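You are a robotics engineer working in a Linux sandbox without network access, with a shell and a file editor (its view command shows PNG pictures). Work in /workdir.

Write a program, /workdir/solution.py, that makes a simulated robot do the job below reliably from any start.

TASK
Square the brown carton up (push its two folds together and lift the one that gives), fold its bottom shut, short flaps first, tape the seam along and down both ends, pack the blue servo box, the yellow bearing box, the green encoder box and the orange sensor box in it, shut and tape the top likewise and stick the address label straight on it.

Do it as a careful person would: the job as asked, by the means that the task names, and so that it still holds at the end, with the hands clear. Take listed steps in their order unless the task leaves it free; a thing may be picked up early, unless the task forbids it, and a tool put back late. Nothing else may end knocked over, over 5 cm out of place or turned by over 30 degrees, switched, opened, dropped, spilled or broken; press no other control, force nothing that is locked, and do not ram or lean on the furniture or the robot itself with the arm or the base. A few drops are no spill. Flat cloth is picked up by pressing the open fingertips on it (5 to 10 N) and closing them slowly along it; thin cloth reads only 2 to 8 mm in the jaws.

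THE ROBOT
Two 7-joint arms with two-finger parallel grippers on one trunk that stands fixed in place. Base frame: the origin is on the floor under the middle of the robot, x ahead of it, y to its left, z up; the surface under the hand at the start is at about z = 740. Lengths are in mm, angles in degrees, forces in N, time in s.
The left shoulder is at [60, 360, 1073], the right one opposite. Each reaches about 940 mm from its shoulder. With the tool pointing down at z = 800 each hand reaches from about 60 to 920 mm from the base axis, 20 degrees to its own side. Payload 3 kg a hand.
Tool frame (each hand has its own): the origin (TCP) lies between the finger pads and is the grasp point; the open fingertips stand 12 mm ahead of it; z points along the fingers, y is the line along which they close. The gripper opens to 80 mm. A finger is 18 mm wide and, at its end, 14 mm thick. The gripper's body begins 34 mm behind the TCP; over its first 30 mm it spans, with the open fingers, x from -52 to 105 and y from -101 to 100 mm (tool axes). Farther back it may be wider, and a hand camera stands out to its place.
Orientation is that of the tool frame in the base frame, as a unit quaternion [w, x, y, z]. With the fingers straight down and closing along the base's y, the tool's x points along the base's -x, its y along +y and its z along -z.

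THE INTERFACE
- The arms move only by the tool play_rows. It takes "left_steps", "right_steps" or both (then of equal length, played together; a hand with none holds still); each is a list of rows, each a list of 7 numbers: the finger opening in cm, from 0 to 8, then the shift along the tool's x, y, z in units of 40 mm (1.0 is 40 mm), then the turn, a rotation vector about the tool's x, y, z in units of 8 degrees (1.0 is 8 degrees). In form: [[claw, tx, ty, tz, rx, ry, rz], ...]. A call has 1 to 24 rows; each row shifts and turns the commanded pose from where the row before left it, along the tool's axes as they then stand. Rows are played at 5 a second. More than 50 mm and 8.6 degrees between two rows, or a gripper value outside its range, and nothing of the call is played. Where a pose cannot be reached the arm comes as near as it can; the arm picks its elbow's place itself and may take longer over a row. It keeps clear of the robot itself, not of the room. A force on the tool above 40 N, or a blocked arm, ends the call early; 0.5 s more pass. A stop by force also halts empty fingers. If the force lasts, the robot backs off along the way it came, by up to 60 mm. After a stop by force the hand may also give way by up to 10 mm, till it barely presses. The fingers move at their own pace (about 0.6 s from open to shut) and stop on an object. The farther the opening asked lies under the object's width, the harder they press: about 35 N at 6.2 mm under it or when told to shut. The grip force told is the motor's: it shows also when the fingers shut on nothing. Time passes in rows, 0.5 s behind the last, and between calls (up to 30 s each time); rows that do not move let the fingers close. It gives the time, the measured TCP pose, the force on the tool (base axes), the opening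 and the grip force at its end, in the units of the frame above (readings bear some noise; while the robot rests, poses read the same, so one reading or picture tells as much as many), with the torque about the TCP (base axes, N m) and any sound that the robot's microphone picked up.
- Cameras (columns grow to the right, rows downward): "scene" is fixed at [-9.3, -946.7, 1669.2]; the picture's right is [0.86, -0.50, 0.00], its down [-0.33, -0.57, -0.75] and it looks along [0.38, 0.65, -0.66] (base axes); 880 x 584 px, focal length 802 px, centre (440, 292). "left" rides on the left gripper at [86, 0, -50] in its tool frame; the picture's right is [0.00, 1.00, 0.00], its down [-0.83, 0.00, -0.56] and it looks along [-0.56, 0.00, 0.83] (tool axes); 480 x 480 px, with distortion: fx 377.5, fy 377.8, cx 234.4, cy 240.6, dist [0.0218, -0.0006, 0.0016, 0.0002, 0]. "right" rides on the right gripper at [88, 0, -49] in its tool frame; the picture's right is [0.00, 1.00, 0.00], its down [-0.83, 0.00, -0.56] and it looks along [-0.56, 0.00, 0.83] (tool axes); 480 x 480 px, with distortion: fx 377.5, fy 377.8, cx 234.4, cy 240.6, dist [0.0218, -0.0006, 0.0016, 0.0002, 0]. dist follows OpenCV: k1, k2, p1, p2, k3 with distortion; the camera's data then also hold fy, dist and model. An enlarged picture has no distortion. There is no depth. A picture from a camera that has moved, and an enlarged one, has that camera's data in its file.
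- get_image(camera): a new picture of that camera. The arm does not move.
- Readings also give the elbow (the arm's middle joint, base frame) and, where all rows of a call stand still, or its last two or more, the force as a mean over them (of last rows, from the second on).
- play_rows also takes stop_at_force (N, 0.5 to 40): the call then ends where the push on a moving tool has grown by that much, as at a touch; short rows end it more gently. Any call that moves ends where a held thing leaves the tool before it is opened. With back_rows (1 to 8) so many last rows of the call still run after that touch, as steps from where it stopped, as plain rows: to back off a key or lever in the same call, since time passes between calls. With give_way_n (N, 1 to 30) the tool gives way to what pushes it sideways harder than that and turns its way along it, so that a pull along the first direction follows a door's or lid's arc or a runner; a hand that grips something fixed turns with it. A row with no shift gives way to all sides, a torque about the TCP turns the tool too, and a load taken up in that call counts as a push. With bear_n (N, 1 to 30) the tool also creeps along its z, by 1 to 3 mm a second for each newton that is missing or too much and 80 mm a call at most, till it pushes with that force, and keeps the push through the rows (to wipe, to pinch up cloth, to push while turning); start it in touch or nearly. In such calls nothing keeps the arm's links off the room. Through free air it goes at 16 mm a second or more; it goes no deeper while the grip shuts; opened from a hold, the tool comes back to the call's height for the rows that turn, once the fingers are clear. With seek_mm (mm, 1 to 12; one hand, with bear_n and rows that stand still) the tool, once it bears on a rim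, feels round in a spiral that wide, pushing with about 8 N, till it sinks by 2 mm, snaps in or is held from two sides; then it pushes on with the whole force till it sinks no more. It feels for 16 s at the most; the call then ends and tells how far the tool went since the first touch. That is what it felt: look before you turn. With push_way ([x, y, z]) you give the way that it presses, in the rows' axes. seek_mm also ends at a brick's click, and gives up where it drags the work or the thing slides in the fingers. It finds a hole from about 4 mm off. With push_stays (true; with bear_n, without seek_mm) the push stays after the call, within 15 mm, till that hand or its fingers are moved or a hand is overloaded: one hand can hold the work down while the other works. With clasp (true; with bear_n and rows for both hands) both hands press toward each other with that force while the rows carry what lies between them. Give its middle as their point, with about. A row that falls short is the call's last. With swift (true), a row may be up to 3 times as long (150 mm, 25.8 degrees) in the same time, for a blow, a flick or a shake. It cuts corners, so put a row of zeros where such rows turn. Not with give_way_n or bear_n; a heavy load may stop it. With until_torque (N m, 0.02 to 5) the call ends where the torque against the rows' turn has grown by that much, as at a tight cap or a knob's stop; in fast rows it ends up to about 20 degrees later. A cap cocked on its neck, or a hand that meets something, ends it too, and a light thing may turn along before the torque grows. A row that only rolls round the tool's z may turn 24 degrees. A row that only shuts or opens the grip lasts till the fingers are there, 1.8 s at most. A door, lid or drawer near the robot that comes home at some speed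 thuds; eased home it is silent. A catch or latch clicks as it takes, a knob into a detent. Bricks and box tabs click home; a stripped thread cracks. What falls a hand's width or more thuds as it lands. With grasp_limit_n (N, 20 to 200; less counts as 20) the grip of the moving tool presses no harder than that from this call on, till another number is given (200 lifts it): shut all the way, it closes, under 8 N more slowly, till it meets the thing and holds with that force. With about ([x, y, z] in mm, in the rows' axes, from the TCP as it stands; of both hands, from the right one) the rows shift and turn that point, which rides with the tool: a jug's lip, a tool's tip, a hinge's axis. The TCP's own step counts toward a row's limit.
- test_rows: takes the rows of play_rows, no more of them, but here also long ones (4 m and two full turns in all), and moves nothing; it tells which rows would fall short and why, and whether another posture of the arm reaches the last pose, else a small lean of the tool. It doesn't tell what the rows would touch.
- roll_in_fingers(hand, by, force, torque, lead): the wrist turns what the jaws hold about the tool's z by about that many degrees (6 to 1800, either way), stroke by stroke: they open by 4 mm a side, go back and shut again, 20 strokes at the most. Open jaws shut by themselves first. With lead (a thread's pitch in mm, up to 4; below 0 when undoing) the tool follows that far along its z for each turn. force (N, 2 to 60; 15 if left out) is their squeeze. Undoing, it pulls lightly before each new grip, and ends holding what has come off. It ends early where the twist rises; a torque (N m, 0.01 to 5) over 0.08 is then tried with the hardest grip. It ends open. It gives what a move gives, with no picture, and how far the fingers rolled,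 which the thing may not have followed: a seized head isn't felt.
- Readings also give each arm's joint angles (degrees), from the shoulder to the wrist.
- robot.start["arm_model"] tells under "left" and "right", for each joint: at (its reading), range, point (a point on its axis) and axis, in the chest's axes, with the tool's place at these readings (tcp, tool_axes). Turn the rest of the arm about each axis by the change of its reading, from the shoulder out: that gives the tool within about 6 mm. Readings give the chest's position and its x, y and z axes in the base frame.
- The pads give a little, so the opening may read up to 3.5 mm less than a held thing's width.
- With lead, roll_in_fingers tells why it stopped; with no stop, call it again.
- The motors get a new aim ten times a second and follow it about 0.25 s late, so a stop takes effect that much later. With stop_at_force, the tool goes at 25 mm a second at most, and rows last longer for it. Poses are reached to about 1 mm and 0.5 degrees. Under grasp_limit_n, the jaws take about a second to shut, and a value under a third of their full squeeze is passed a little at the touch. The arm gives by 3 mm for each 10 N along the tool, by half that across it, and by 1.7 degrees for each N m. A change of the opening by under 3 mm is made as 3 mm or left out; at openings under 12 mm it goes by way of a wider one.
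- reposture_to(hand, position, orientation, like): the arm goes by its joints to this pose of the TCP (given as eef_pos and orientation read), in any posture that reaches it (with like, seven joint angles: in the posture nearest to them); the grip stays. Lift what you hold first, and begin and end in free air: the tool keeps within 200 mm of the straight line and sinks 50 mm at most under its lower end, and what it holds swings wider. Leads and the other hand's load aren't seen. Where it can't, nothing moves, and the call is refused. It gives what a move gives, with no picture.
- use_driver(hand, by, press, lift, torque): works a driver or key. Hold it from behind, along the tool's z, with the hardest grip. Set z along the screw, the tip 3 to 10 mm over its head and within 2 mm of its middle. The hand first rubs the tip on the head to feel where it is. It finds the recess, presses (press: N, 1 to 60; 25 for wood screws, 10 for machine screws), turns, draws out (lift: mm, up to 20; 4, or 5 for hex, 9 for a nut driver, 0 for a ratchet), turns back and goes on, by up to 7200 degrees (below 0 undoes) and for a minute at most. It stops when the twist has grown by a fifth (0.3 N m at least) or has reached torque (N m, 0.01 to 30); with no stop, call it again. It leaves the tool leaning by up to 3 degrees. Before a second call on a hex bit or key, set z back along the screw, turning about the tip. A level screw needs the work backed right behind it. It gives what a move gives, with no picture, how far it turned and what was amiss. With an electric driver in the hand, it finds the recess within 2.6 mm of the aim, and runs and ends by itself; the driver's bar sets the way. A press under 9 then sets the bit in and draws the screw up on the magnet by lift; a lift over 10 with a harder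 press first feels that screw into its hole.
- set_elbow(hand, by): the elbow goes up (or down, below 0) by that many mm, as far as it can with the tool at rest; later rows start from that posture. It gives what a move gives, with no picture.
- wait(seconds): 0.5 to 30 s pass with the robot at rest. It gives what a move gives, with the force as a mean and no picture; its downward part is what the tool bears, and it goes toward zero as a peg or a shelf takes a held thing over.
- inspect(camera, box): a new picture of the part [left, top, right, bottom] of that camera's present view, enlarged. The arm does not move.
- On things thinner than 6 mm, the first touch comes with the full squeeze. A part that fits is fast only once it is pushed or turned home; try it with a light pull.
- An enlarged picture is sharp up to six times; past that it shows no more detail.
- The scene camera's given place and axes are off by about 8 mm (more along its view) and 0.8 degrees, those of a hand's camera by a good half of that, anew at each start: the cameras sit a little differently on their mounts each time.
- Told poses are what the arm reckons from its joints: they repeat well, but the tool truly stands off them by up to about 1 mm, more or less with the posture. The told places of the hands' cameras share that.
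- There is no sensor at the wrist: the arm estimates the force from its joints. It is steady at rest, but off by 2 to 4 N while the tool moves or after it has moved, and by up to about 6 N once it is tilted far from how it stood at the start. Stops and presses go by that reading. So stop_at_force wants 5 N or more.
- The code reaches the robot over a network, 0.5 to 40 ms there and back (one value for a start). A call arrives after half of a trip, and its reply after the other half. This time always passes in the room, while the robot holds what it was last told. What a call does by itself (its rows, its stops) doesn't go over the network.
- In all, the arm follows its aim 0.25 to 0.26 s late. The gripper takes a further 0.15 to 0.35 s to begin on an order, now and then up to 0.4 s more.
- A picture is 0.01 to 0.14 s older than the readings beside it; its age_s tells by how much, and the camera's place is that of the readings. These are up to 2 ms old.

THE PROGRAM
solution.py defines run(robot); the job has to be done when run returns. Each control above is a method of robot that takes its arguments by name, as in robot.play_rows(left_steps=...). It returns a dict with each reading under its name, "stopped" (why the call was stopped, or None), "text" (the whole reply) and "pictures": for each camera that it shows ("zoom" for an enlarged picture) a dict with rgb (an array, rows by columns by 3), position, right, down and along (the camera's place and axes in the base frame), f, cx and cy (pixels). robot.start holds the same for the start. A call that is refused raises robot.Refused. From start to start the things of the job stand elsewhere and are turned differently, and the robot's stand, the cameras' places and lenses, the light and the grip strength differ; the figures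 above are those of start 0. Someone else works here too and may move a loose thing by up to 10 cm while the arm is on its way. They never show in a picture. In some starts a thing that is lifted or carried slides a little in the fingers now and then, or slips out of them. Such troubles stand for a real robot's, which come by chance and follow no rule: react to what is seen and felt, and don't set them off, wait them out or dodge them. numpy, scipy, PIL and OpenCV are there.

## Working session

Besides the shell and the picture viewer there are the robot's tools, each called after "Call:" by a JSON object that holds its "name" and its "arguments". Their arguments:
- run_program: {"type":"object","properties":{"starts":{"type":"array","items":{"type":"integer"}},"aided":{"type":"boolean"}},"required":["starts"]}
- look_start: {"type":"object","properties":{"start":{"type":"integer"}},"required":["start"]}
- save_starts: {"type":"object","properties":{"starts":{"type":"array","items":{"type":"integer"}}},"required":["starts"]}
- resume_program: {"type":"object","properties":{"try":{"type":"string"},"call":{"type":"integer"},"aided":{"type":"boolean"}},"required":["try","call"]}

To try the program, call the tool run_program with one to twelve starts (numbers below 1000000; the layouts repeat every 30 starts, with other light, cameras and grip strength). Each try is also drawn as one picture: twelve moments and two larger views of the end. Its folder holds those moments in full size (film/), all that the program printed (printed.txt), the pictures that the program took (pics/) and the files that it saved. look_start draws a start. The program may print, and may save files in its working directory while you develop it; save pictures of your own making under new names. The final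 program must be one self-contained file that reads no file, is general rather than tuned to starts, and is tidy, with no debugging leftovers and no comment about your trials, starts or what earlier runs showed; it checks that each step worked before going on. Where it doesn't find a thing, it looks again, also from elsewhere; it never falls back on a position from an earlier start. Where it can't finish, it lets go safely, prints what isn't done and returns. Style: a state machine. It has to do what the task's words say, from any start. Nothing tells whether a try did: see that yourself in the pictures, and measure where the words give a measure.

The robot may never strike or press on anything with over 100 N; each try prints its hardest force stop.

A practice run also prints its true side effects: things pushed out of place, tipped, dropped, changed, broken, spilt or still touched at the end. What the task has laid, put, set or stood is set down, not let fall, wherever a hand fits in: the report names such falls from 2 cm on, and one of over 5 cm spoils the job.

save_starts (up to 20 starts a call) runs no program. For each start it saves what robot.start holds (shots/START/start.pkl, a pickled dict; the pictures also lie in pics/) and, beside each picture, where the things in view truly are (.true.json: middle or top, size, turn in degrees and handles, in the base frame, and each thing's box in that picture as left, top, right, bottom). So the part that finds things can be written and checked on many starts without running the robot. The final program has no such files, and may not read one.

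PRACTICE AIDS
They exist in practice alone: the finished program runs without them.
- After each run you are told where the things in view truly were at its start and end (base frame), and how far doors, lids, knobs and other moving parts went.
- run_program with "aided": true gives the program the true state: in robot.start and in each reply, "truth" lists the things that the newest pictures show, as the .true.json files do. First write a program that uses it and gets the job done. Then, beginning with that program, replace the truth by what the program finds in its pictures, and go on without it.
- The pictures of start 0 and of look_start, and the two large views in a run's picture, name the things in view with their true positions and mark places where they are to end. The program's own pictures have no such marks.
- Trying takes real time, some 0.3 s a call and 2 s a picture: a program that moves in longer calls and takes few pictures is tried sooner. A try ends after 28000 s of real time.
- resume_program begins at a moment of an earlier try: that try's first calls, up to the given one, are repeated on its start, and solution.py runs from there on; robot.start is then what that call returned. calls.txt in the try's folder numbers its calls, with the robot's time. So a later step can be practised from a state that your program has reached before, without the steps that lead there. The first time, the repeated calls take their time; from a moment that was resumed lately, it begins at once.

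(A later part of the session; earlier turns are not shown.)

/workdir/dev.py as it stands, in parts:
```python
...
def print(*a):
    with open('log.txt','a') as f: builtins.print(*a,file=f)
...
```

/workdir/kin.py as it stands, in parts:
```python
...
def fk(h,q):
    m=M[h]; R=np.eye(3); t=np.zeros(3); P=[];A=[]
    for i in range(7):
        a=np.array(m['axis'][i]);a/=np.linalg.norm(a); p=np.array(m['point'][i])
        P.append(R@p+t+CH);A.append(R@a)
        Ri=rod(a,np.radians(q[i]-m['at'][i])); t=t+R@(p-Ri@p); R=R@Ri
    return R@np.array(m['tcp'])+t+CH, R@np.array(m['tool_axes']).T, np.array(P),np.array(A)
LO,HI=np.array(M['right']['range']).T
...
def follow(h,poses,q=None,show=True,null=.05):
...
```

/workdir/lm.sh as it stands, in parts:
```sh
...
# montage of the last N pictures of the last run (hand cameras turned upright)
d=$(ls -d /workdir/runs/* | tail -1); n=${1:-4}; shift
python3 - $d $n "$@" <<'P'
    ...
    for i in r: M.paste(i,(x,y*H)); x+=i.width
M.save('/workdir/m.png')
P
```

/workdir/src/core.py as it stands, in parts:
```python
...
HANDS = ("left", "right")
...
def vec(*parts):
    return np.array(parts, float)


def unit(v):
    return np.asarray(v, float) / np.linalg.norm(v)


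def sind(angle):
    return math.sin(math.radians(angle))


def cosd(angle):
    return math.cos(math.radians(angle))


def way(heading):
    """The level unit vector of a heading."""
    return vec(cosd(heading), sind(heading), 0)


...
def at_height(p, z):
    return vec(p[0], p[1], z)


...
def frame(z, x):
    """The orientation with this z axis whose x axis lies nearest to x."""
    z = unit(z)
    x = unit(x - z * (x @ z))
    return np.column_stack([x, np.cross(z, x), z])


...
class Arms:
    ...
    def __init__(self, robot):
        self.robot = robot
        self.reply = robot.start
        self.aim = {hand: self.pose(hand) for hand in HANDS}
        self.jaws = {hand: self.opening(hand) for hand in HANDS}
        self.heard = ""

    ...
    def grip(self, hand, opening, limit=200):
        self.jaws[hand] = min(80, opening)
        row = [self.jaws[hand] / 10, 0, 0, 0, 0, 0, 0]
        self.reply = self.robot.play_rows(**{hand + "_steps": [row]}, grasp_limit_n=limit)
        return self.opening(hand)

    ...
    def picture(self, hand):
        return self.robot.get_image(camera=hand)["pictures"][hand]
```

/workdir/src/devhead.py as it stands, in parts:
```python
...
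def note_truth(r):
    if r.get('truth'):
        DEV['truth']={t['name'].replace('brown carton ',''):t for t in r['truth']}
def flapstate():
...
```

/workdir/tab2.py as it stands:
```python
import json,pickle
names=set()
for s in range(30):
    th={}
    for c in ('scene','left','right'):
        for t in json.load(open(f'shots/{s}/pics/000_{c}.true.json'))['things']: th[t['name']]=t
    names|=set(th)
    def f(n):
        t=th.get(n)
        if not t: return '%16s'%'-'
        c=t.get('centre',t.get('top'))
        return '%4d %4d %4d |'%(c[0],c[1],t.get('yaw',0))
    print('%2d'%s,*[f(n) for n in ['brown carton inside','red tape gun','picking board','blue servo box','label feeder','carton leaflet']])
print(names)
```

```bash
cd /workdir; ls runs | tail -6; tail -qn1 runs/05*/log.txt; ls runs/049_start1
```

```text
049_start1
050_start16
050_start2
050_start3
050_start4
050_start7
real 41.82217025756836
real 43.600104570388794
real 42.85518002510071
0.0 run:255 r [ 400 -480 1120] e [ 84.2 251.6 -97. ] F [0. 0. 0.] op 80.1 q [8, -14, 9, 142, 3, 52, 15]
0.0 run:255 r [ 400 -480 1120] e [  90.2  186.8 -106.4] F [0. 0. 0.] op 80.2 q [4, -15, 5, 144, 2, 51, 8]
calls.txt
film
film.png
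log.txt
pics
printed.txt
solution.py
v001.pkl
v002.pkl
v003.pkl
v004.pkl
v005.pkl
v006.pkl
v007.pkl
v008.pkl
v009.pkl
v010.pkl
v011.pkl
v012.pkl
```

```bash
cd /workdir && sed -i 's/self.jaws = {hand: self.opening(hand) for hand in HANDS}/self.jaws = {hand: min(80, self.opening(hand)) for hand in HANDS}/' src/core.py && cat > src/sight.py <<'E'

# ---------------------------------------------------------------- cameras

class View:
    """A hand camera's picture, with the camera's place put right by its mount error."""

    def __init__(self, picture, mount=np.zeros(6)):
        self.picture = picture
        self.rgb = np.asarray(picture["rgb"], np.uint8)
        self.focal = vec(picture["f"], picture.get("fy", picture["f"]))
        self.middle = vec(picture["cx"], picture["cy"])
        self.dist = vec(*picture.get("dist", [0] * 5))
        self.place(mount)

    def place(self, mount):
        told = np.column_stack([self.picture[axis] for axis in ("right", "down", "along")])
        self.axes = told @ Rotation.from_rotvec(np.radians(mount[3:])).as_matrix()
        self.eye = vec(*self.picture["position"]) + told @ mount[:3]

    def project(self, points):
        q = (points - self.eye) @ self.axes
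        xy = np.clip(q[..., :2] / np.maximum(q[..., 2:], 1), -2, 2)
        k1, k2, p1, p2, _ = self.dist
        r2 = (xy * xy).sum(-1, keepdims=True)
        skew = 2 * (xy @ vec(p2, p1))[..., None]
        return (xy * (1 + r2 * (k1 + r2 * k2) + skew) + r2 * vec(p2, p1)) * self.focal + self.middle

    def bearings(self, pixels):
        """Unit rays through pixels, in the camera's axes."""
        matrix = np.array([[self.focal[0], 0, self.middle[0]], [0, self.focal[1], self.middle[1]], [0, 0, 1]])
        xy = cv2.undistortPoints(np.array(pixels, float).reshape(-1, 1, 2), matrix, self.dist).reshape(-1, 2)
        rays = np.column_stack([xy, np.ones(len(xy))])
        return rays / np.linalg.norm(rays, axis=1, keepdims=True)

    def on_level(self, pixels, z):
        rays = self.bearings(pixels) @ self.axes.T
        return self.eye + rays * (z - self.eye[2]) / np.minimum(rays[:, 2:], -1e-3)

    def clear(self, pixels):
        """Which pixels lie in the picture and off the fingers."""
        u, v = pixels[..., 0], pixels[..., 1]
        return (u > 4) & (u < 475) & (v > 4) & (v < 475) & ((v < 335) | (abs(u - 237) < 105))


def mount_errors(views):
    """How each camera sits off its told place, from features that several views share.

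    views: pairs of a hand and a View. Gives a shift and a turn in the camera's axes for each hand.
    """
    sift = cv2.SIFT_create(contrastThreshold=0.02, enable_precise_upscale=True)
    features = []
    for _, view in views:
        keys, marks = sift.detectAndCompute(cv2.cvtColor(view.rgb, cv2.COLOR_RGB2GRAY), None)
        pixels = np.array([key.pt for key in keys])
        keep = view.clear(pixels)
        features.append((view.bearings(pixels[keep]), marks[keep]))
    pairs = []
    for i in range(len(views)):
        for j in range(i):
            found = cv2.BFMatcher().knnMatch(features[i][1], features[j][1], k=2)
            good = [a for a, b in found if a.distance < 0.75 * b.distance]
            pairs.append((i, j, features[i][0][[m.queryIdx for m in good]], features[j][0][[m.trainIdx for m in good]]))

    def misses(mounts):
        for hand, view in views:
            view.place(mounts.reshape(2, 6)[HANDS.index(hand)])
        out = []
        for i, j, rays_i, rays_j in pairs:
            a, b = views[i][1], views[j][1]
            base = unit(b.eye - a.eye)
            normal_a, normal_b = np.cross(base, rays_i @ a.axes.T), np.cross(base, rays_j @ b.axes.T)
            size = np.sqrt((normal_a ** 2).sum(1) + (normal_b ** 2).sum(1))
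            out.append((normal_a * (rays_j @ b.axes.T)).sum(1) / size * a.focal[0])
        return np.concatenate(out)

    spread = np.tile([3, 3, 3, 0.3, 0.3, 0.3], 2)
    mounts = np.zeros(12)
    for scale in (8, 3, 1, 0.6, 0.6):
        weight = 1 / (1 + (misses(mounts) / scale) ** 2)
        mounts = least_squares(lambda m: np.r_[misses(m) * weight / max(scale, 2), m / spread], mounts).x
    agreeing = int((abs(misses(mounts)) < 1).sum())
    return dict(zip(HANDS, mounts.reshape(2, 6))), agreeing

E
cat > off.py <<'E'
# offline helpers: load the program's parts and dumped views
import pickle,glob,sys,os,time
import numpy as np, cv2
np.set_printoptions(precision=1,suppress=True,linewidth=200)
exec(open('/workdir/src/core.py').read()+open('/workdir/src/sight.py').read(),globals())
def load(run):
    d=glob.glob('/workdir/runs/'+run+'*')[0]; out=[]
    for f in sorted(glob.glob(d+'/v*.pkl')):
        v=pickle.load(open(f,'rb')); v['pic']=dict(v['meta'],rgb=cv2.imdecode(np.frombuffer(v['png'],np.uint8),1)); v['file']=f
        v['T']={t['name'].replace('brown carton ',''):t for t in v['truth'] or []}; out.append(v)
    return out
def mounts_of(run,vs=None):
    d=glob.glob('/workdir/runs/'+run+'*')[0]; f='/workdir/cal/%s.pkl'%d.split('_')[-1]
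    if not os.path.exists(f):
        os.makedirs('/workdir/cal',exist_ok=True)
        pickle.dump(mount_errors([(v['hand'],View(v['pic'])) for v in (vs or load(run)) if v['tag']=='calib'])[0],open(f,'wb'))
    return pickle.load(open(f,'rb'))
def views(run):
    vs=load(run); m=mounts_of(run,vs)
    for v in vs: v['view']=View(v['pic'],m[v['hand']])
    return vs
def ortho(view,o,ex,ey,xr,yr,res=0.5,grid=10):
    xs=np.arange(xr[0],xr[1],res); ys=np.arange(yr[1],yr[0],-res)
    P=np.array(o,float)+xs[None,:,None]*np.array(ex,float)+ys[:,None,None]*np.array(ey,float)
    uv=view.project(P).astype(np.float32); im=cv2.remap(view.rgb,uv[...,0],uv[...,1],cv2.INTER_CUBIC)
    if grid:
        ov=im.copy()
        for g in range(int(np.ceil(xr[0]/grid))*grid,int(xr[1]),grid):
            c=int(round((g-xr[0])/res)); cv2.line(ov,(c,0),(c,im.shape[0]),(0,255,255) if g%50==0 else (255,255,255),1)
        for g in range(int(np.ceil(yr[0]/grid))*grid,int(yr[1]),grid):
            c=int(round((yr[1]-g)/res)); cv2.line(ov,(0,c),(im.shape[1],c),(0,255,255) if g%50==0 else (255,255,255),1)
        im=cv2.addWeighted(ov,.3,im,.7,0)
        for g in range(int(np.ceil(xr[0]/50))*50,int(xr[1]),50): cv2.putText(im,str(g),(int((g-xr[0])/res),12),0,.45,(255,255,0),1)
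        for g in range(int(np.ceil(yr[0]/50))*50,int(yr[1]),50): cv2.putText(im,str(g),(0,int((yr[1]-g)/res)),0,.45,(255,255,0),1)
    return im
def show(ims,cols=3,w=None,f='/workdir/m.png'):
    if w: ims=[cv2.resize(i,(w,int(i.shape[0]*w/i.shape[1])),interpolation=cv2.INTER_AREA if w<i.shape[1] else cv2.INTER_CUBIC) for i in ims]
    H=max(i.shape[0] for i in ims); W=max(i.shape[1] for i in ims); M=np.zeros((H*((len(ims)+cols-1)//cols),W*min(cols,len(ims)),3),np.uint8)
    for k,i in enumerate(ims): M[k//cols*H:k//cols*H+i.shape[0],k%cols*W:k%cols*W+i.shape[1]]=i
    cv2.imwrite(f,M[...,::-1])
E
cat > t1.py <<'E'
from off import *
for run in ('049','050_start2','050_start3','050_start16'):
    vs=load(run); t=time.time()
    cal=[(v['hand'],View(v['pic'])) for v in vs if v['tag']=='calib']
    m,n=mount_errors(cal); print(run,n,{h:np.round(m[h],2).tolist() for h in m},'%.1fs'%(time.time()-t))
    for use in (0,1):
      out=[]
      for v in vs:
        if 'address label' not in v['T']: continue
        view=View(v['pic'],m[v['hand']]*use); L=v['T']['address label']; c=vec(*L['centre'])+Z*.5; d=way(L['yaw']+90)
        im=ortho(view,c,d,np.cross(Z,d),(-55,55),(-40,40),.25,0); g=im.min(2)
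        k=(g>(np.percentile(g,90)+np.percentile(g,30))/2).astype(np.uint8); cs,_=cv2.findContours(k,0,1); r=cv2.minAreaRect(max(cs,key=cv2.contourArea))
        if 72<max(r[1])/4<78: out.append('%s(%.1f %.1f)'%(v['hand'][0],r[0][0]/4-55,40-r[0][1]/4))
      print('  ',use,*out)
E
python3 t1.py
```

```text
049 1826 {'left': [-5.53, 1.35, -0.87, 0.02, 0.18, -0.17], 'right': [2.77, 2.09, 0.93, 0.02, 0.18, 0.27]} 0.9sTraceback (most recent call last):
  File "/workdir/t1.py", line 12, in <module>
    k=(g>(np.percentile(g,90)+np.percentile(g,30))/2).astype(np.uint8); cs,_=cv2.findContours(k,0,1); r=cv2.minAreaRect(max(cs,key=cv2.contourArea))
                                                                                                                        ~~~^^^^^^^^^^^^^^^^^^^^^^^^
ValueError: max() iterable argument is empty
```

```bash
cd /workdir && sed -i 's/; r=cv2.minAreaRect(max(cs,key=cv2.contourArea))/; r=cv2.minAreaRect(max(cs,key=cv2.contourArea)) if cs else (0,(0,0))/' t1.py && python3 t1.py
```

```text
049 1826 {'left': [-5.53, 1.35, -0.87, 0.02, 0.18, -0.17], 'right': [2.77, 2.09, 0.93, 0.02, 0.18, 0.27]} 0.9s
   0 l(-1.2 -4.8) l(4.0 8.3) l(-2.4 -3.9) l(-4.5 1.1) r(-2.6 -6.9) r(2.1 -4.0) r(-3.8 -9.0) r(-3.6 -6.2) r(3.8 -5.4) l(-0.3 -4.7)
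   1 l(-0.4 -7.0) l(-1.5 -6.2) l(0.3 -0.1) r(-0.3 -3.8) r(-0.6 -0.9) r(-1.1 -7.5) r(0.4 -7.2) r(1.5 -1.5) l(0.2 -7.1)
050_start2 2094 {'left': [-0.81, 0.86, 0.73, -0.42, 0.31, -0.1], 'right': [1.17, 0.73, -3.51, -0.03, -0.1, 0.16]} 1.7s
   0 l(-3.2 -3.4) l(-5.2 -2.6) l(-0.0 -5.1) r(-1.8 -7.9) r(-1.2 -0.5) r(-1.5 -2.0) r(-2.4 -5.5) r(-1.8 0.2) l(-2.5 -4.2)
   1 l(0.1 -1.6) l(0.0 -1.4) l(-0.4 -1.2) r(0.0 -7.5) r(-0.5 -0.2) r(0.7 -1.2) r(-0.5 -5.6) r(-0.1 4.1) l(0.7 -3.2)
050_start3 2294 {'left': [-2.64, 1.67, -1.64, 0.05, 0.09, 0.1], 'right': [4.51, -0.48, 2.01, -0.05, 0.66, -0.11]} 1.1s
   0 l(-2.4 4.0) l(-3.4 -6.1) l(-2.9 -2.5) r(1.0 -7.5) r(7.4 -1.7) r(2.1 -8.9) r(-7.8 -8.4) r(11.6 1.0) l(-2.2 3.2)
   1 l(-0.4 2.0) l(-0.9 -7.2) l(-0.2 -1.9) r(-0.5 0.8) r(-0.8 -0.7) r(-0.6 -0.9) r(-0.9 -6.5) r(-1.5 2.3) l(-0.9 1.4)
050_start16 2126 {'left': [-3.4, 1.11, 0.14, -0.13, 0.03, 0.04], 'right': [2.48, 1.41, 0.51, 0.32, -0.25, -0.07]} 1.0s
   0 l(-1.6 -5.3) l(-2.6 -4.9) l(-3.5 0.5) r(-0.2 -8.2) r(0.6 -3.9) r(-1.4 -8.1) r(2.6 3.0) l(-0.2 -5.5)
   1 l(-0.3 -7.1) l(-1.1 -6.8) l(0.1 0.6) r(-0.5 -7.6) r(-0.4 -3.5) r(-1.8 -7.5) r(0.4 -1.4) l(1.0 -4.2)
```

```bash
cd /workdir && cat > t1.py <<'E'
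from off import *
ims=[]
for run in ('049','050_start3'):
    vs=views(run)
    for v in [vs[i] for i in (0,3,4,7,11)]:
        L=[x for x in vs if 'address label' in x['T']][0]['T']['address label']; c=vec(*L['centre'])+Z*.5; d=way(L['yaw']+90)
        im=ortho(v['view'],c,d,np.cross(Z,d),(-50,50),(-45,45),1/3,0); cv2.rectangle(im,(int(12.5*3),60),(int(87.5*3),210),(255,0,0),1); ims.append(im)
show(ims,5,f='/workdir/m1.png')
vs=views('050_start3'); T=vs[8]['T']
for n in T:
    if 'pivot' in T[n]: print(n,T[n]['pivot'],T[n]['centre'],T[n]['axis'])
u=way(T['inside']['yaw']); w=np.cross(Z,u); B=vec(*T['right wall']['pivot']); o=at_height(B-30*u,752)
ims=[ortho(v['view'],o,u,w,(-215,215),(-150,150),.6) for v in vs[8:10]]
g=vs[10]['T']['red tape gun']; d=way(g['yaw'])
ims+=[ortho(vs[10]['view'],at_height(g['handles'][0],z),d,np.cross(Z,d),(-80,260),(-70,100),.48) for z in (785,795)]
show(ims,2)
E
python3 t1.py
```

```text
back bottom flap [457.0, -305.0, 751.0] [417.0, -315.0, 751.0] [0.24, -0.97, 0.0]
right bottom flap [468.0, -333.0, 745.0] [428.0, -343.0, 745.0] [-0.24, 0.97, -0.03]
left bottom flap [414.0, -119.0, 748.0] [375.0, -129.0, 748.0] [0.24, -0.97, 0.03]
left wall [479.0, -186.0, 749.0] [460.0, -108.0, 748.0] [-0.97, -0.24, 0.0]
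front bottom flap [418.0, -150.0, 742.0] [378.0, -160.0, 742.0] [-0.24, 0.97, 0.0]
back wall [532.0, -399.0, 749.0] [506.0, -292.0, 751.0] [-0.97, -0.24, 0.0]
right wall [494.0, -244.0, 743.0] [513.0, -322.0, 745.0] [-0.97, -0.24, 0.0]
```

View /workdir/m1.png

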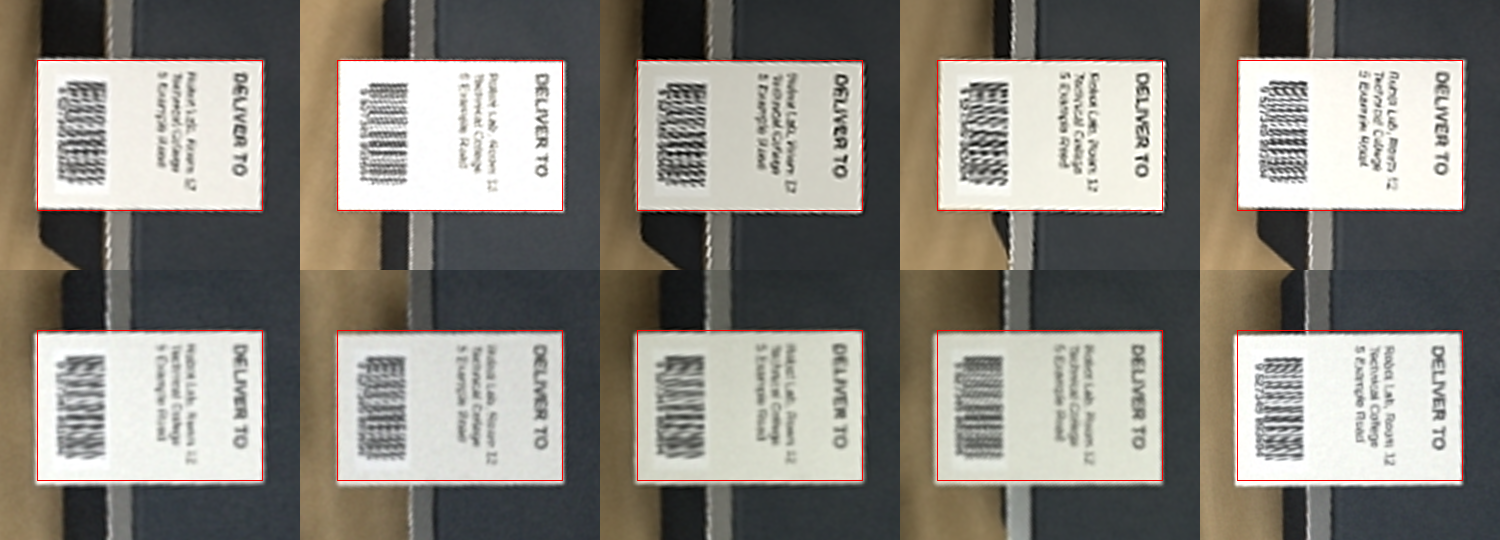

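View /workdir/m.png

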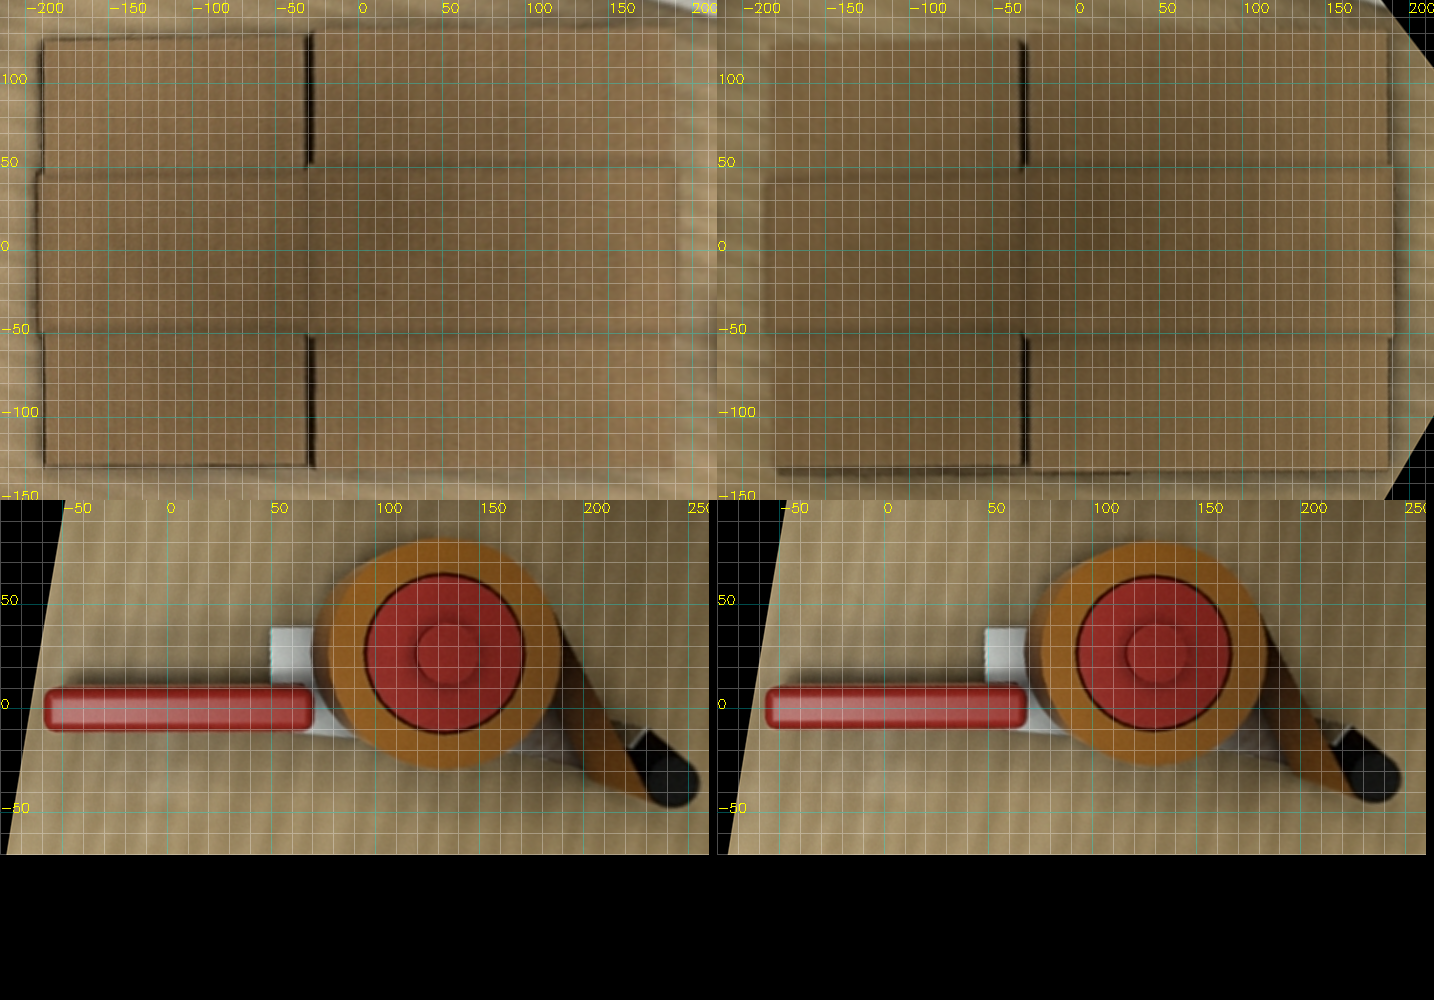

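```bash
cd /workdir && python3 tab2.py | head -30 | cut -c1-130; cat > t1.py <<'E'
from off import *
vs=views('050_start2'); L=[v for v in vs if 'carton leaflet' in v['T']][0]['T']['carton leaflet']; print(L)
show([cv2.rotate(v['view'].rgb,cv2.ROTATE_180) for v in (vs[8],vs[9])],2,700)
u=way(L['yaw']); w=np.cross(Z,u); c=at_height(L['centre'],740)
sift=cv2.SIFT_create(); a,b=vs[8]['view'],vs[9]['view']
best=[]
for foot in range(-104,-84,2):
  for t in range(20,40):
    e=Z*cosd(t)+w*sind(t)
    i=[ortho(v,c+w*foot,u,e,(-100,100),(20,120),1,0).mean(2) for v in (a,b)]
    best.append((np.corrcoef(i[0].ravel(),i[1].ravel())[0,1],foot,t))
print(sorted(best)[-4:])
E
python3 t1.py
```

```text
 0  358 -162  -86 |  435 -515   -2 |  391  143 -107 |  451  172 -107 |  600  149  -76 |  782 -169  -86 |
 1  394 -100 -112 |  425 -512    3 |                -  455  186 -109 |  623  104  -78 |  759 -204  -88 |
 2  379 -100 -102 |                -  383  141  -94 |  434  182  -94 |  603  100 -100 |  753 -222 -101 |
 3  424 -148  -76 |                -                -  427  158  -92 |  578  112  -97 |                -
 4  358 -110 -102 |                -  379  129  -83 |  421  180  -83 |  591  103 -112 |                -
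 5  383 -134  -73 |                -                -  415  184  -88 |                -  733 -203  -94 |
 6  347 -171  -99 |  436 -563   21 |                -  423  151  -94 |  573  119 -106 |  770 -220  -83 |
 7  364 -157  -97 |  439 -541   16 |                -  447  189  -89 |  610  131  -68 |  737 -201  -96 |
 8  369 -138  -84 |                -                -  415  177  -86 |  590  105 -107 |  757 -229  -80 |
 9  397 -125  -85 |                -  396  134  -86 |  440  183  -86 |  602  136  -76 |  721 -183  -98 |
10  438 -123  -90 |                -                -  441  177 -103 |  581  144  -93 |  766 -191  -91 |
11  338 -120  -76 |                -  384  159  -99 |  438  195  -99 |  616  110 -105 |  771 -208  -94 |
12  389 -130 -109 |                -  377  108  -87 |  423  156  -87 |  585  136  -80 |  741 -187  -88 |
13  352 -102  -82 |                -  385  144  -97 |  438  183  -97 |  589  125  -73 |  725 -206  -74 |
14  422  -86 -104 |                -  397  140  -95 |  449  181  -95 |  619  130  -78 |  758 -180  -88 |
15  385 -119  -90 |                -                -  444  180  -89 |  584  143  -79 |  743 -173  -73 |
16  392 -145  -98 |                -  376  107  -91 |  424  152  -91 |  566   81  -80 |                -
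17  360 -139  -88 |                -                -  438  165 -103 |  613   95  -83 |                -
18  413 -123 -103 |                -                -  425  162  -83 |  597  134  -59 |  732 -191  -84 |
19  336 -177  -79 |                -                -  452  161 -107 |  628  130  -98 |                -
20  380 -154  -63 |  453 -515   -8 |  385  145  -87 |  430  193  -87 |  585  122 -123 |  758 -236  -85 |
21  371 -152  -65 |                -                -  424  182  -83 |  624  135  -91 |  741 -174  -77 |
22  446 -135 -114 |                -  387  145  -84 |  430  195  -84 |  570   97  -93 |  773 -215  -92 |
23  424 -122  -96 |  458 -512    3 |                -  420  179  -84 |  563  111  -96 |  745 -212  -89 |
24  406 -133 -100 |                -  376  131  -80 |  416  183  -80 |  605  126 -101 |  794 -182  -88 |
25  376 -114 -106 |                -  397  131 -104 |  454  164 -104 |  620  112  -85 |  788 -193  -96 |
26  394 -157  -77 |                -  389  112  -77 |  426  167  -77 |  627  133  -76 |  735 -181  -80 |
27  399 -107  -77 |                -                -  443  193 -101 |  588  127  -87 |  720 -189  -85 |
28  370 -119  -82 |                -                -  435  170  -94 |  577  109 -100 |                -
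29  366 -135  -89 |                -                -  439  174  -98 |  593  100  -77 |  756 -238 -101 |Traceback (most recent call last):
  File "/workdir/t1.py", line 2, in <module>
    vs=views('050_start2'); L=[v for v in vs if 'carton leaflet' in v['T']][0]['T']['carton leaflet']; print(L)
                              ~~~~~~~~~~~~~~~~~~~~~~~~~~~~~~~~~~~~~~~~~~~~~^^^
IndexError: list index out of range
```

```bash
cd /workdir && cat > t1.py <<'E'
from off import *
vs=views('050_start2'); L=dict(yaw=-101,centre=(753,-222,873))
u=way(L['yaw']); w=np.cross(Z,u); c=at_height(L['centre'],740)
a,b=vs[8]['view'],vs[9]['view']
best=[]
for foot in range(-110,-70,2):
  for t in range(15,45):
    e=Z*cosd(t)+w*sind(t)
    i=[ortho(v,c+w*foot,u,e,(-100,100),(20,120),1,0).mean(2) for v in (a,b)]
    best.append((round(np.corrcoef(i[0].ravel(),i[1].ravel())[0,1],2),foot,t))
print(sorted(best)[-4:])
E
python3 t1.py
```

```text
[(np.float64(0.74), -106, 32), (np.float64(0.74), -104, 30), (np.float64(0.74), -104, 31), (np.float64(0.74), -102, 29)]
```

```bash
cd /workdir && sed -n '/^def run/,$p' runs/044_start0/solution.py; sed -n '/^def run/,$p' runs/045_start0/solution.py;  sed -n '/^def run/,$p' runs/040_start0/solution.py; sed -n '/^def run/,$p' runs/043_start0/solution.py; grep -n "roller" runs/037_start0/log.txt | cut -c1-140 | tail -12; grep -n "roller" runs/045_start0/log.txt | cut -c1-140
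```

```text
def run(robot):
    b=Bot(robot); c,a=carton(b)
    b.posture('right',V(480,-520,1080),down(45))
    b.posture('left',V(480,100,1080),down(-58),[20,0,0,125,0,55,-20])
    one_short(b,'left',c,a,840,a-90); b.pic('left'); c,a=carton(b); print(c,a); boxes(b)
    one_short(b,'left',c,a+180,840,a-90); b.pic('left'); c,a=carton(b); print(c,a); boxes(b)
    b.go('left',V(400,0,1080),quiet=True)
    close_long(b,c,a,843.5,-52); b.pic(); c,a=carton(b); print(c,a); boxes(b)
    b.go('left',[440,120,1100],down(0),quiet=True); b.go('right',[500,-450,1100],down(0),quiet=True); b.pic('right')
    take_gun(b); tape(b,c,-dirv(a),845.5)
    s=-dirv(a); n=np.cross(Z,s); c[2]=845
    b.look('left',c-n*120+Z*250,c); b.pic()
    b.state()
def run(robot):
    b=Bot(robot); c,a=carton(b)
    b.posture('right',V(500,-200,1000),down(90))
    steer2(b,c,a,V(465,-200,0),30,920,111)
    b.go('right',V(480,-520,1080),down(45),quiet=True); b.pic(); c,a=carton(b); print(c,a)
    b.posture('left',V(480,100,1080),down(-58),[20,0,0,125,0,55,-20])
    one_short(b,'left',c,a,840,a-90); b.pic('left'); c,a=carton(b); print(c,a); boxes(b)
    one_short(b,'left',c,a+180,840,a-90); b.pic('left'); c,a=carton(b); print(c,a); boxes(b)
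    b.go('left',V(400,0,1080),quiet=True)
    close_long(b,c,a,843.5,-52,last=94); b.pic(); c,a=carton(b); print(c,a); boxes(b)
    b.go('left',[440,120,1100],down(0),quiet=True); b.go('right',[500,-450,1100],down(0),quiet=True); b.pic('right')
    take_gun(b); tape(b,c,-dirv(a),845.5)
    s=-dirv(a); n=np.cross(Z,s); c[2]=845
    put_gun(b,V(341,-529,769),-2)
    b.look('left',c-n*120+Z*250,c); b.pic()
    b.state()
def run(robot):
    b=Bot(robot); b.pic()
    b.go('left',V(400,100,1100),down(0),quiet=True)
    twist(b,'right',V(514,-170,0),-180,V(470,-190,0),-155,924)
    twist(b,'right',V(470,-190,0),-155,V(450,-190,0),-180,924)
    k=b.truth()['brown carton']; u=dirv(k['yaw']+90); c=V(*k['centre'])+82*u; w=np.cross(Z,u)
    flip(b,c,u,V(430,-191,854),-Y,w*30+Z*15,70,lambda f:740+131*cosd(90*f)+114*sind(90*f),tilt=10,grip=50)
    b.pic(); b.state()
    flip(b,V(430,-191,854),-Y,V(440,-180,793),-Y,X*25+Z*25,70,lambda f:740+114*cosd(90*f)+53*sind(90*f),tilt=10,grip=30)
    b.pic(); b.state()
def run(robot):
    b=Bot(robot); 
    b.posture('left',V(400,200,1050),down(-90)); b.go('left',V(380,480,1080))
    b.posture('right',V(440,-400,1050),down(90))
    b.pic(); c,a=carton(b)
    pack(b,'right','orange',-90,c,a,787.5,col=35)
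    c,a=carton(b); c2=V(455,-230,0)
    steer2(b,c,a,c2,32,920,111); boxes(b)
    b.go('right',V(480,-520,1080),down(45),quiet=True); b.pic(); c,a=carton(b); print(c,a)
    b.go('left',V(480,100,1080),down(-58),quiet=True)
    one_short(b,'left',c,a,840,a-90); b.pic('left'); c,a=carton(b); print(c,a); boxes(b)
    one_short(b,'left',c,a+180,840,a-90); b.pic('left'); c,a=carton(b); print(c,a); boxes(b)
    b.go('left',V(400,0,1080),quiet=True)
    long_flaps2(b,c,a-90,843.5,-52); b.pic(); c,a=carton(b); print(c,a); boxes(b)
6:(115, -20, 58) roller 123.2 -22.8 F s 8.7 z -2.2 T -0.93 op 22.1 FL [3.3 0.8 9.2]
7:(115, -30, 58) roller 122.8 -32.4 F s 8.9 z -2.9 T -0.98 op 22.2 FL [3.4 0.9 9.4]
9:(115, -40, 58) roller 122.8 -41.5 F s 5.7 z -2.6 T -0.82 op 22.2 FL [3.4 1.  9.2]
10:(115, -50, 58) roller 122.7 -51.7 F s 7.5 z -1.2 T -0.85 op 22.2 FL [3.5 1.1 9.3]
11:(115, -60, 58) roller 123.0 -60.8 F s 5.7 z -2.4 T -0.79 op 22.2 FL [3.4 1.1 9.5]
12:(130, -55, 55) roller 135.5 -54.6 F s 3.1 z -2.4 T -0.44 op 22.2 FL [3.1 0.9 9.8]
13:(150, -40, 45) roller 154.2 -37.5 F s 2.4 z -3.0 T -0.24 op 22.1 FL [ 2.6 -1.6  0.3]
14:(160, 0, 30) roller 162.8 2.8 F s 3.7 z -1.2 T -0.13 op 22.1 FL [ 1.5 -1.2  0.3]
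15:(160, 20, 30) roller 162.8 22.5 F s 3.9 z -1.6 T -0.17 op 22.1 FL [ 1.5 -1.1  0.2]
16:(160, 30, 30) roller 162.9 32.2 F s 4.9 z -3.4 T -0.24 op 22.1 FL [ 1.4 -1.   0.2]
18:(160, 40, 30) roller 162.0 42.5 F s 3.1 z -2.1 T -0.25 op 22.1 FL [ 1.5 -1.   0.1]
19:(160, 80, 10) roller 161.7 82.5 F s 4.2 z -2.8 T -0.23 op 21.8 FL [ 1.8  0.  -0.1]
58:start roller -134.7 -49.9 F s 5.4 z -4.1 T 0.05 op 21.8 FL [ 0.5 -0.9  9.2]
59:(-119, -50, 0) roller -124.9 -50.3 F s -0.8 z -3.3 T 0.56 op 21.8 FL [ 0.6 -0.9  9.1]
61:(-119, -5, 0) roller -124.5 -6.2 F s 0.7 z -2.9 T 0.55 op 21.8 FL [ 0.6 -1.   9. ]
63:(-110, 10, 25) roller -112.0 11.1 F s 1.2 z 1.1 T 0.48 op 21.8 FL [ 0.8 -1.5  7.9]
65:(-85, 10, 25) roller -88.5 11.7 F s 2.4 z 6.5 T 0.59 op 21.8 FL [ 1.9 -2.2  6.7]
71:(0, 10, np.float64(45.0)) roller -2.8 11.5 F s 3.1 z 4.2 T 0.53 op 21.8 FL [2.3 1.3 7.5]
73:(100, 10, 45) roller 96.4 11.3 F s 4.0 z 2.6 T 0.58 op 21.8 FL [2.1 1.2 7.4]
75:(121, -4, 58) roller 120.4 2.5 F s 19.6 z 17.7 T 0.86 op 22.2 FL [4.2 1.2 7.5]
76:(115, -20, 58) roller 113.1 -13.6 F s 18.3 z 14.5 T 0.96 op 24.0 FL [5.9 1.7 6.2]
77:(115, -60, 58) roller 111.5 -50.9 F s 20.0 z 12.7 T 1.31 op 29.0 FL [5.8 2.3 6.7]
79:(130, -55, 55) roller 129.3 -57.3 F s 4.9 z -3.7 T -0.24 op 22.6 FL [4.9 2.9 7.5]
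81:(150, -40, 45) roller 146.8 -40.2 F s 1.7 z -5.9 T -0.20 op 22.0 FL [ 2.8 -0.8 -0.8]
83:(160, 0, 30) roller 157.9 0.3 F s 4.3 z -2.6 T -0.14 op 21.8 FL [ 2.7 -0.5 -0.3]
84:(160, 40, 30) roller 156.7 39.9 F s 3.0 z -2.7 T -0.08 op 21.8 FL [ 2.1 -1.3 -0.5]
86:(160, 80, 10) roller 156.8 80.2 F s 4.7 z -2.6 T -0.05 op 21.8 FL [ 1.6 -0.2  0.3]
```

```bash
cd /workdir && cat > k4.py <<'E'
from kin import *
exec(open('src/core.py').read())
ROLLER=vec(235,-34,0)
LEAF=[(782,-169,-86),(753,-222,-101),(733,-203,-94),(737,-201,-96),(721,-183,-98),(725,-206,-74),(743,-173,-73),(732,-191,-84),(741,-174,-77),(735,-181,-80),(720,-189,-85),(756,-238,-101)]
def leaf(P,r):
    best=1e9
    for x,y,yaw in LEAF:
        u=way(yaw); w=np.cross(Z,u); o=vec(x,y,740)-102*w; e=Z*cosd(30)+w*sind(30)
        for p in P:
            q=o+u*np.clip((p-o)@u,-210,210)+e*np.clip((p-o)@e,0,306); best=min(best,np.linalg.norm(p-q)-r)
    return best
def seg(a,b,n=8): return [a+(b-a)*t for t in np.linspace(0,1,n)]
def dmin(A,B): return min(np.linalg.norm(a-b) for a in A for b in B)
def G(s,lean):
    gx=-Z*cosd(lean)-s*sind(lean); gy=-s*cosd(lean)+Z*sind(lean); return np.column_stack([gx,gy,np.cross(gx,gy)])
def test(cx,cy,a,pitch,gx,far,near,top,q3=20,show=True):
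    s=-way(a); c=vec(cx,cy,top); grip=(vec(gx,0,0),frame(vec(sind(pitch),0,-cosd(pitch)),vec(-1,0,0)))
    pts=[(-150,60,far),(-133,-48,far),(-110,10,25),(0,10,45),(110,10,45),(122,-60,near),(160,40,near-10)]
    q=np.array([-25,40,q3,83,56,104,61.])
    for d,z,l in pts:
        g=G(s,l); ro=c+s*d+Z*z; p=ro+g@(grip[0]-ROLLER); R=g@grip[1]
        q=follow('right',[(p,R)],q,show=False)[0]; p1,R1,P,A=fk('right',q)
        gun=lambda *v: ro+g@(vec(*v)-ROLLER)
        roll=[gun(130+50*cosd(t),26+50*sind(t),zz) for t in range(0,360,30) for zz in(-20,20)]
        hand=seg(p-R[:,2]*110,p-R[:,2]*245)+seg(P[5]-A[5]*0,P[5]+A[5]*0,1)
        bar=[p+R@vec(x,y,zz) for x,y,zz in((0,85,-50),(0,-85,-50),(0,85,-90),(0,-85,-90),(95,0,-45))]
        butt=seg(gun(-55,0,0),gun(0,0,0),3); up=seg(P[1],P[3]-0*Z)+seg(P[1],P[1]-Z*200)
        print((d,z,l),'q',np.round(q).astype(int).tolist(),'m %d'%np.minimum(q-LO,HI-q).min(),'e %.0f'%np.linalg.norm(p-p1),'leaf roll %d hand %d bar %d'%(leaf(roll,5),leaf(hand,52),leaf(bar,20)),'butt %d'%dmin(butt,up),'wrist %d'%np.linalg.norm(P[5]-P[1]),'elbow',np.round(P[3]).astype(int))
if __name__=='__main__':
  for args in ((462,-201,30,0,40,0,58,845,35),(450,-175,30,15,25,8,45,845),(450,-175,30,15,25,8,45,924),(440,-175,30,15,25,0,45,845)):
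    print(args); test(*args)
E
python3 k4.py
```

```text
(462, -201, 30, 0, 40, 0, 58, 845, 35)
(-150, 60, 0) q [-24, 37, 36, 92, 60, 99, 58] m 60 e 0 leaf roll 29 hand 43 bar 77 butt 450 wrist 605 elbow [ 303 -416 1284]
(-133, -48, 0) q [-23, 45, 33, 96, 55, 95, 49] m 54 e 0 leaf roll -3 hand -38 bar 4 butt 444 wrist 594 elbow [ 328 -423 1249]
(-110, 10, 25) q [-36, 25, 37, 118, 57, 101, 18] m 56 e 0 leaf roll 88 hand 62 bar 142 butt 382 wrist 505 elbow [ 244 -432 1333]
(0, 10, 45) q [-49, 7, 35, 143, 49, 109, -19] m 31 e 0 leaf roll 211 hand 190 bar 268 butt 242 wrist 386 elbow [ 165 -408 1378]
(110, 10, 45) q [-56, -4, 29, 154, 38, 116, -29] m 20 e 0 leaf roll 286 hand 288 bar 344 butt 146 wrist 325 elbow [ 121 -377 1393]
(122, -60, 58) q [-58, 14, 26, 156, 27, 98, -48] m 17 e 0 leaf roll 272 hand 287 bar 345 butt 100 wrist 313 elbow [ 168 -467 1362]
(160, 40, 48) q [-60, -13, 25, 158, 29, 123, -37] m 16 e 0 leaf roll 338 hand 351 bar 402 butt 95 wrist 304 elbow [  91 -343 1398]
(450, -175, 30, 15, 25, 8, 45, 845)
(-150, 60, 8) q [-17, 21, 28, 103, 59, 93, 49] m 70 e 0 leaf roll 50 hand 132 bar 132 butt 453 wrist 568 elbow [ 243 -377 1343]
(-133, -48, 8) q [-16, 27, 26, 109, 57, 87, 39] m 65 e 0 leaf roll 10 hand 47 bar 63 butt 459 wrist 544 elbow [ 271 -384 1321]
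(-110, 10, 25) q [-24, 8, 27, 127, 63, 93, 18] m 47 e 0 leaf roll 92 hand 139 bar 182 butt 408 wrist 464 elbow [ 181 -373 1376]
(0, 10, 45) q [-33, -12, 19, 155, 59, 103, -17] m 19 e 0 leaf roll 219 hand 268 bar 315 butt 250 wrist 319 elbow [  81 -341 1398]
(110, 10, 45) q [-40, -25, 11, 166, 44, 111, -24] m 8 e 0 leaf roll 300 hand 361 bar 391 butt 143 wrist 259 elbow [  26 -311 1394]
(122, -60, 45) q [-41, -11, 12, 167, 42, 99, -32] m 6 e 0 leaf roll 273 hand 338 bar 364 butt 131 wrist 250 elbow [  86 -359 1399]
(160, 40, 35) q [-44, -34, 10, 164, 41, 122, -10] m 10 e 0 leaf roll 337 hand 396 bar 414 butt 145 wrist 270 elbow [ -10 -272 1380]
(450, -175, 30, 15, 25, 8, 45, 924)
(-150, 60, 8) q [-19, 16, 29, 98, 62, 98, 56] m 62 e 0 leaf roll 92 hand 204 bar 205 butt 450 wrist 585 elbow [ 222 -373 1356]
(-133, -48, 8) q [-18, 20, 27, 107, 59, 92, 45] m 66 e 0 leaf roll 50 hand 111 bar 115 butt 452 wrist 550 elbow [ 240 -378 1345]
(-110, 10, 25) q [-26, 0, 27, 124, 66, 100, 25] m 50 e 0 leaf roll 131 hand 194 bar 232 butt 405 wrist 478 elbow [ 144 -358 1389]
(0, 10, 45) q [-32, -23, 16, 152, 61, 113, -8] m 21 e 0 leaf roll 258 hand 305 bar 355 butt 255 wrist 333 elbow [  28 -313 1395]
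(110, 10, 45) q [-39, -36, 6, 162, 46, 123, -13] m 11 e 0 leaf roll 339 hand 398 bar 430 butt 160 wrist 280 elbow [ -28 -279 1377]
(122, -60, 45) q [-39, -27, 7, 166, 42, 113, -23] m 7 e 0 leaf roll 312 hand 375 bar 403 butt 133 wrist 255 elbow [  11 -307 1391]
(160, 40, 35) q [-42, -42, 5, 158, 44, 133, 0] m 16 e 0 leaf roll 376 hand 433 bar 454 butt 174 wrist 304 elbow [ -45 -254 1364]
(440, -175, 30, 15, 25, 0, 45, 845)
(-150, 60, 0) q [-14, 25, 27, 97, 58, 94, 59] m 60 e 0 leaf roll 41 hand 122 bar 110 butt 463 wrist 590 elbow [ 264 -373 1328]
(-133, -48, 0) q [-13, 31, 25, 103, 55, 88, 49] m 68 e 0 leaf roll 2 hand 32 bar 36 butt 466 wrist 566 elbow [ 288 -378 1306]
(-110, 10, 25) q [-24, 6, 27, 129, 64, 93, 17] m 45 e 0 leaf roll 100 hand 147 bar 191 butt 403 wrist 455 elbow [ 173 -369 1379]
(0, 10, 45) q [-32, -14, 18, 157, 59, 103, -17] m 17 e 0 leaf roll 227 hand 276 bar 324 butt 242 wrist 310 elbow [  73 -337 1399]
(110, 10, 45) q [-40, -26, 10, 167, 43, 112, -24] m 6 e 0 leaf roll 308 hand 369 bar 399 butt 134 wrist 251 elbow [  17 -306 1392]
(122, -60, 45) q [-41, -12, 11, 169, 41, 99, -33] m 5 e 0 leaf roll 282 hand 346 bar 372 butt 122 wrist 242 elbow [  79 -356 1399]
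(160, 40, 35) q [-44, -36, 9, 165, 40, 122, -10] m 8 e 0 leaf roll 345 hand 405 bar 423 butt 137 wrist 263 elbow [ -18 -267 1376]
```

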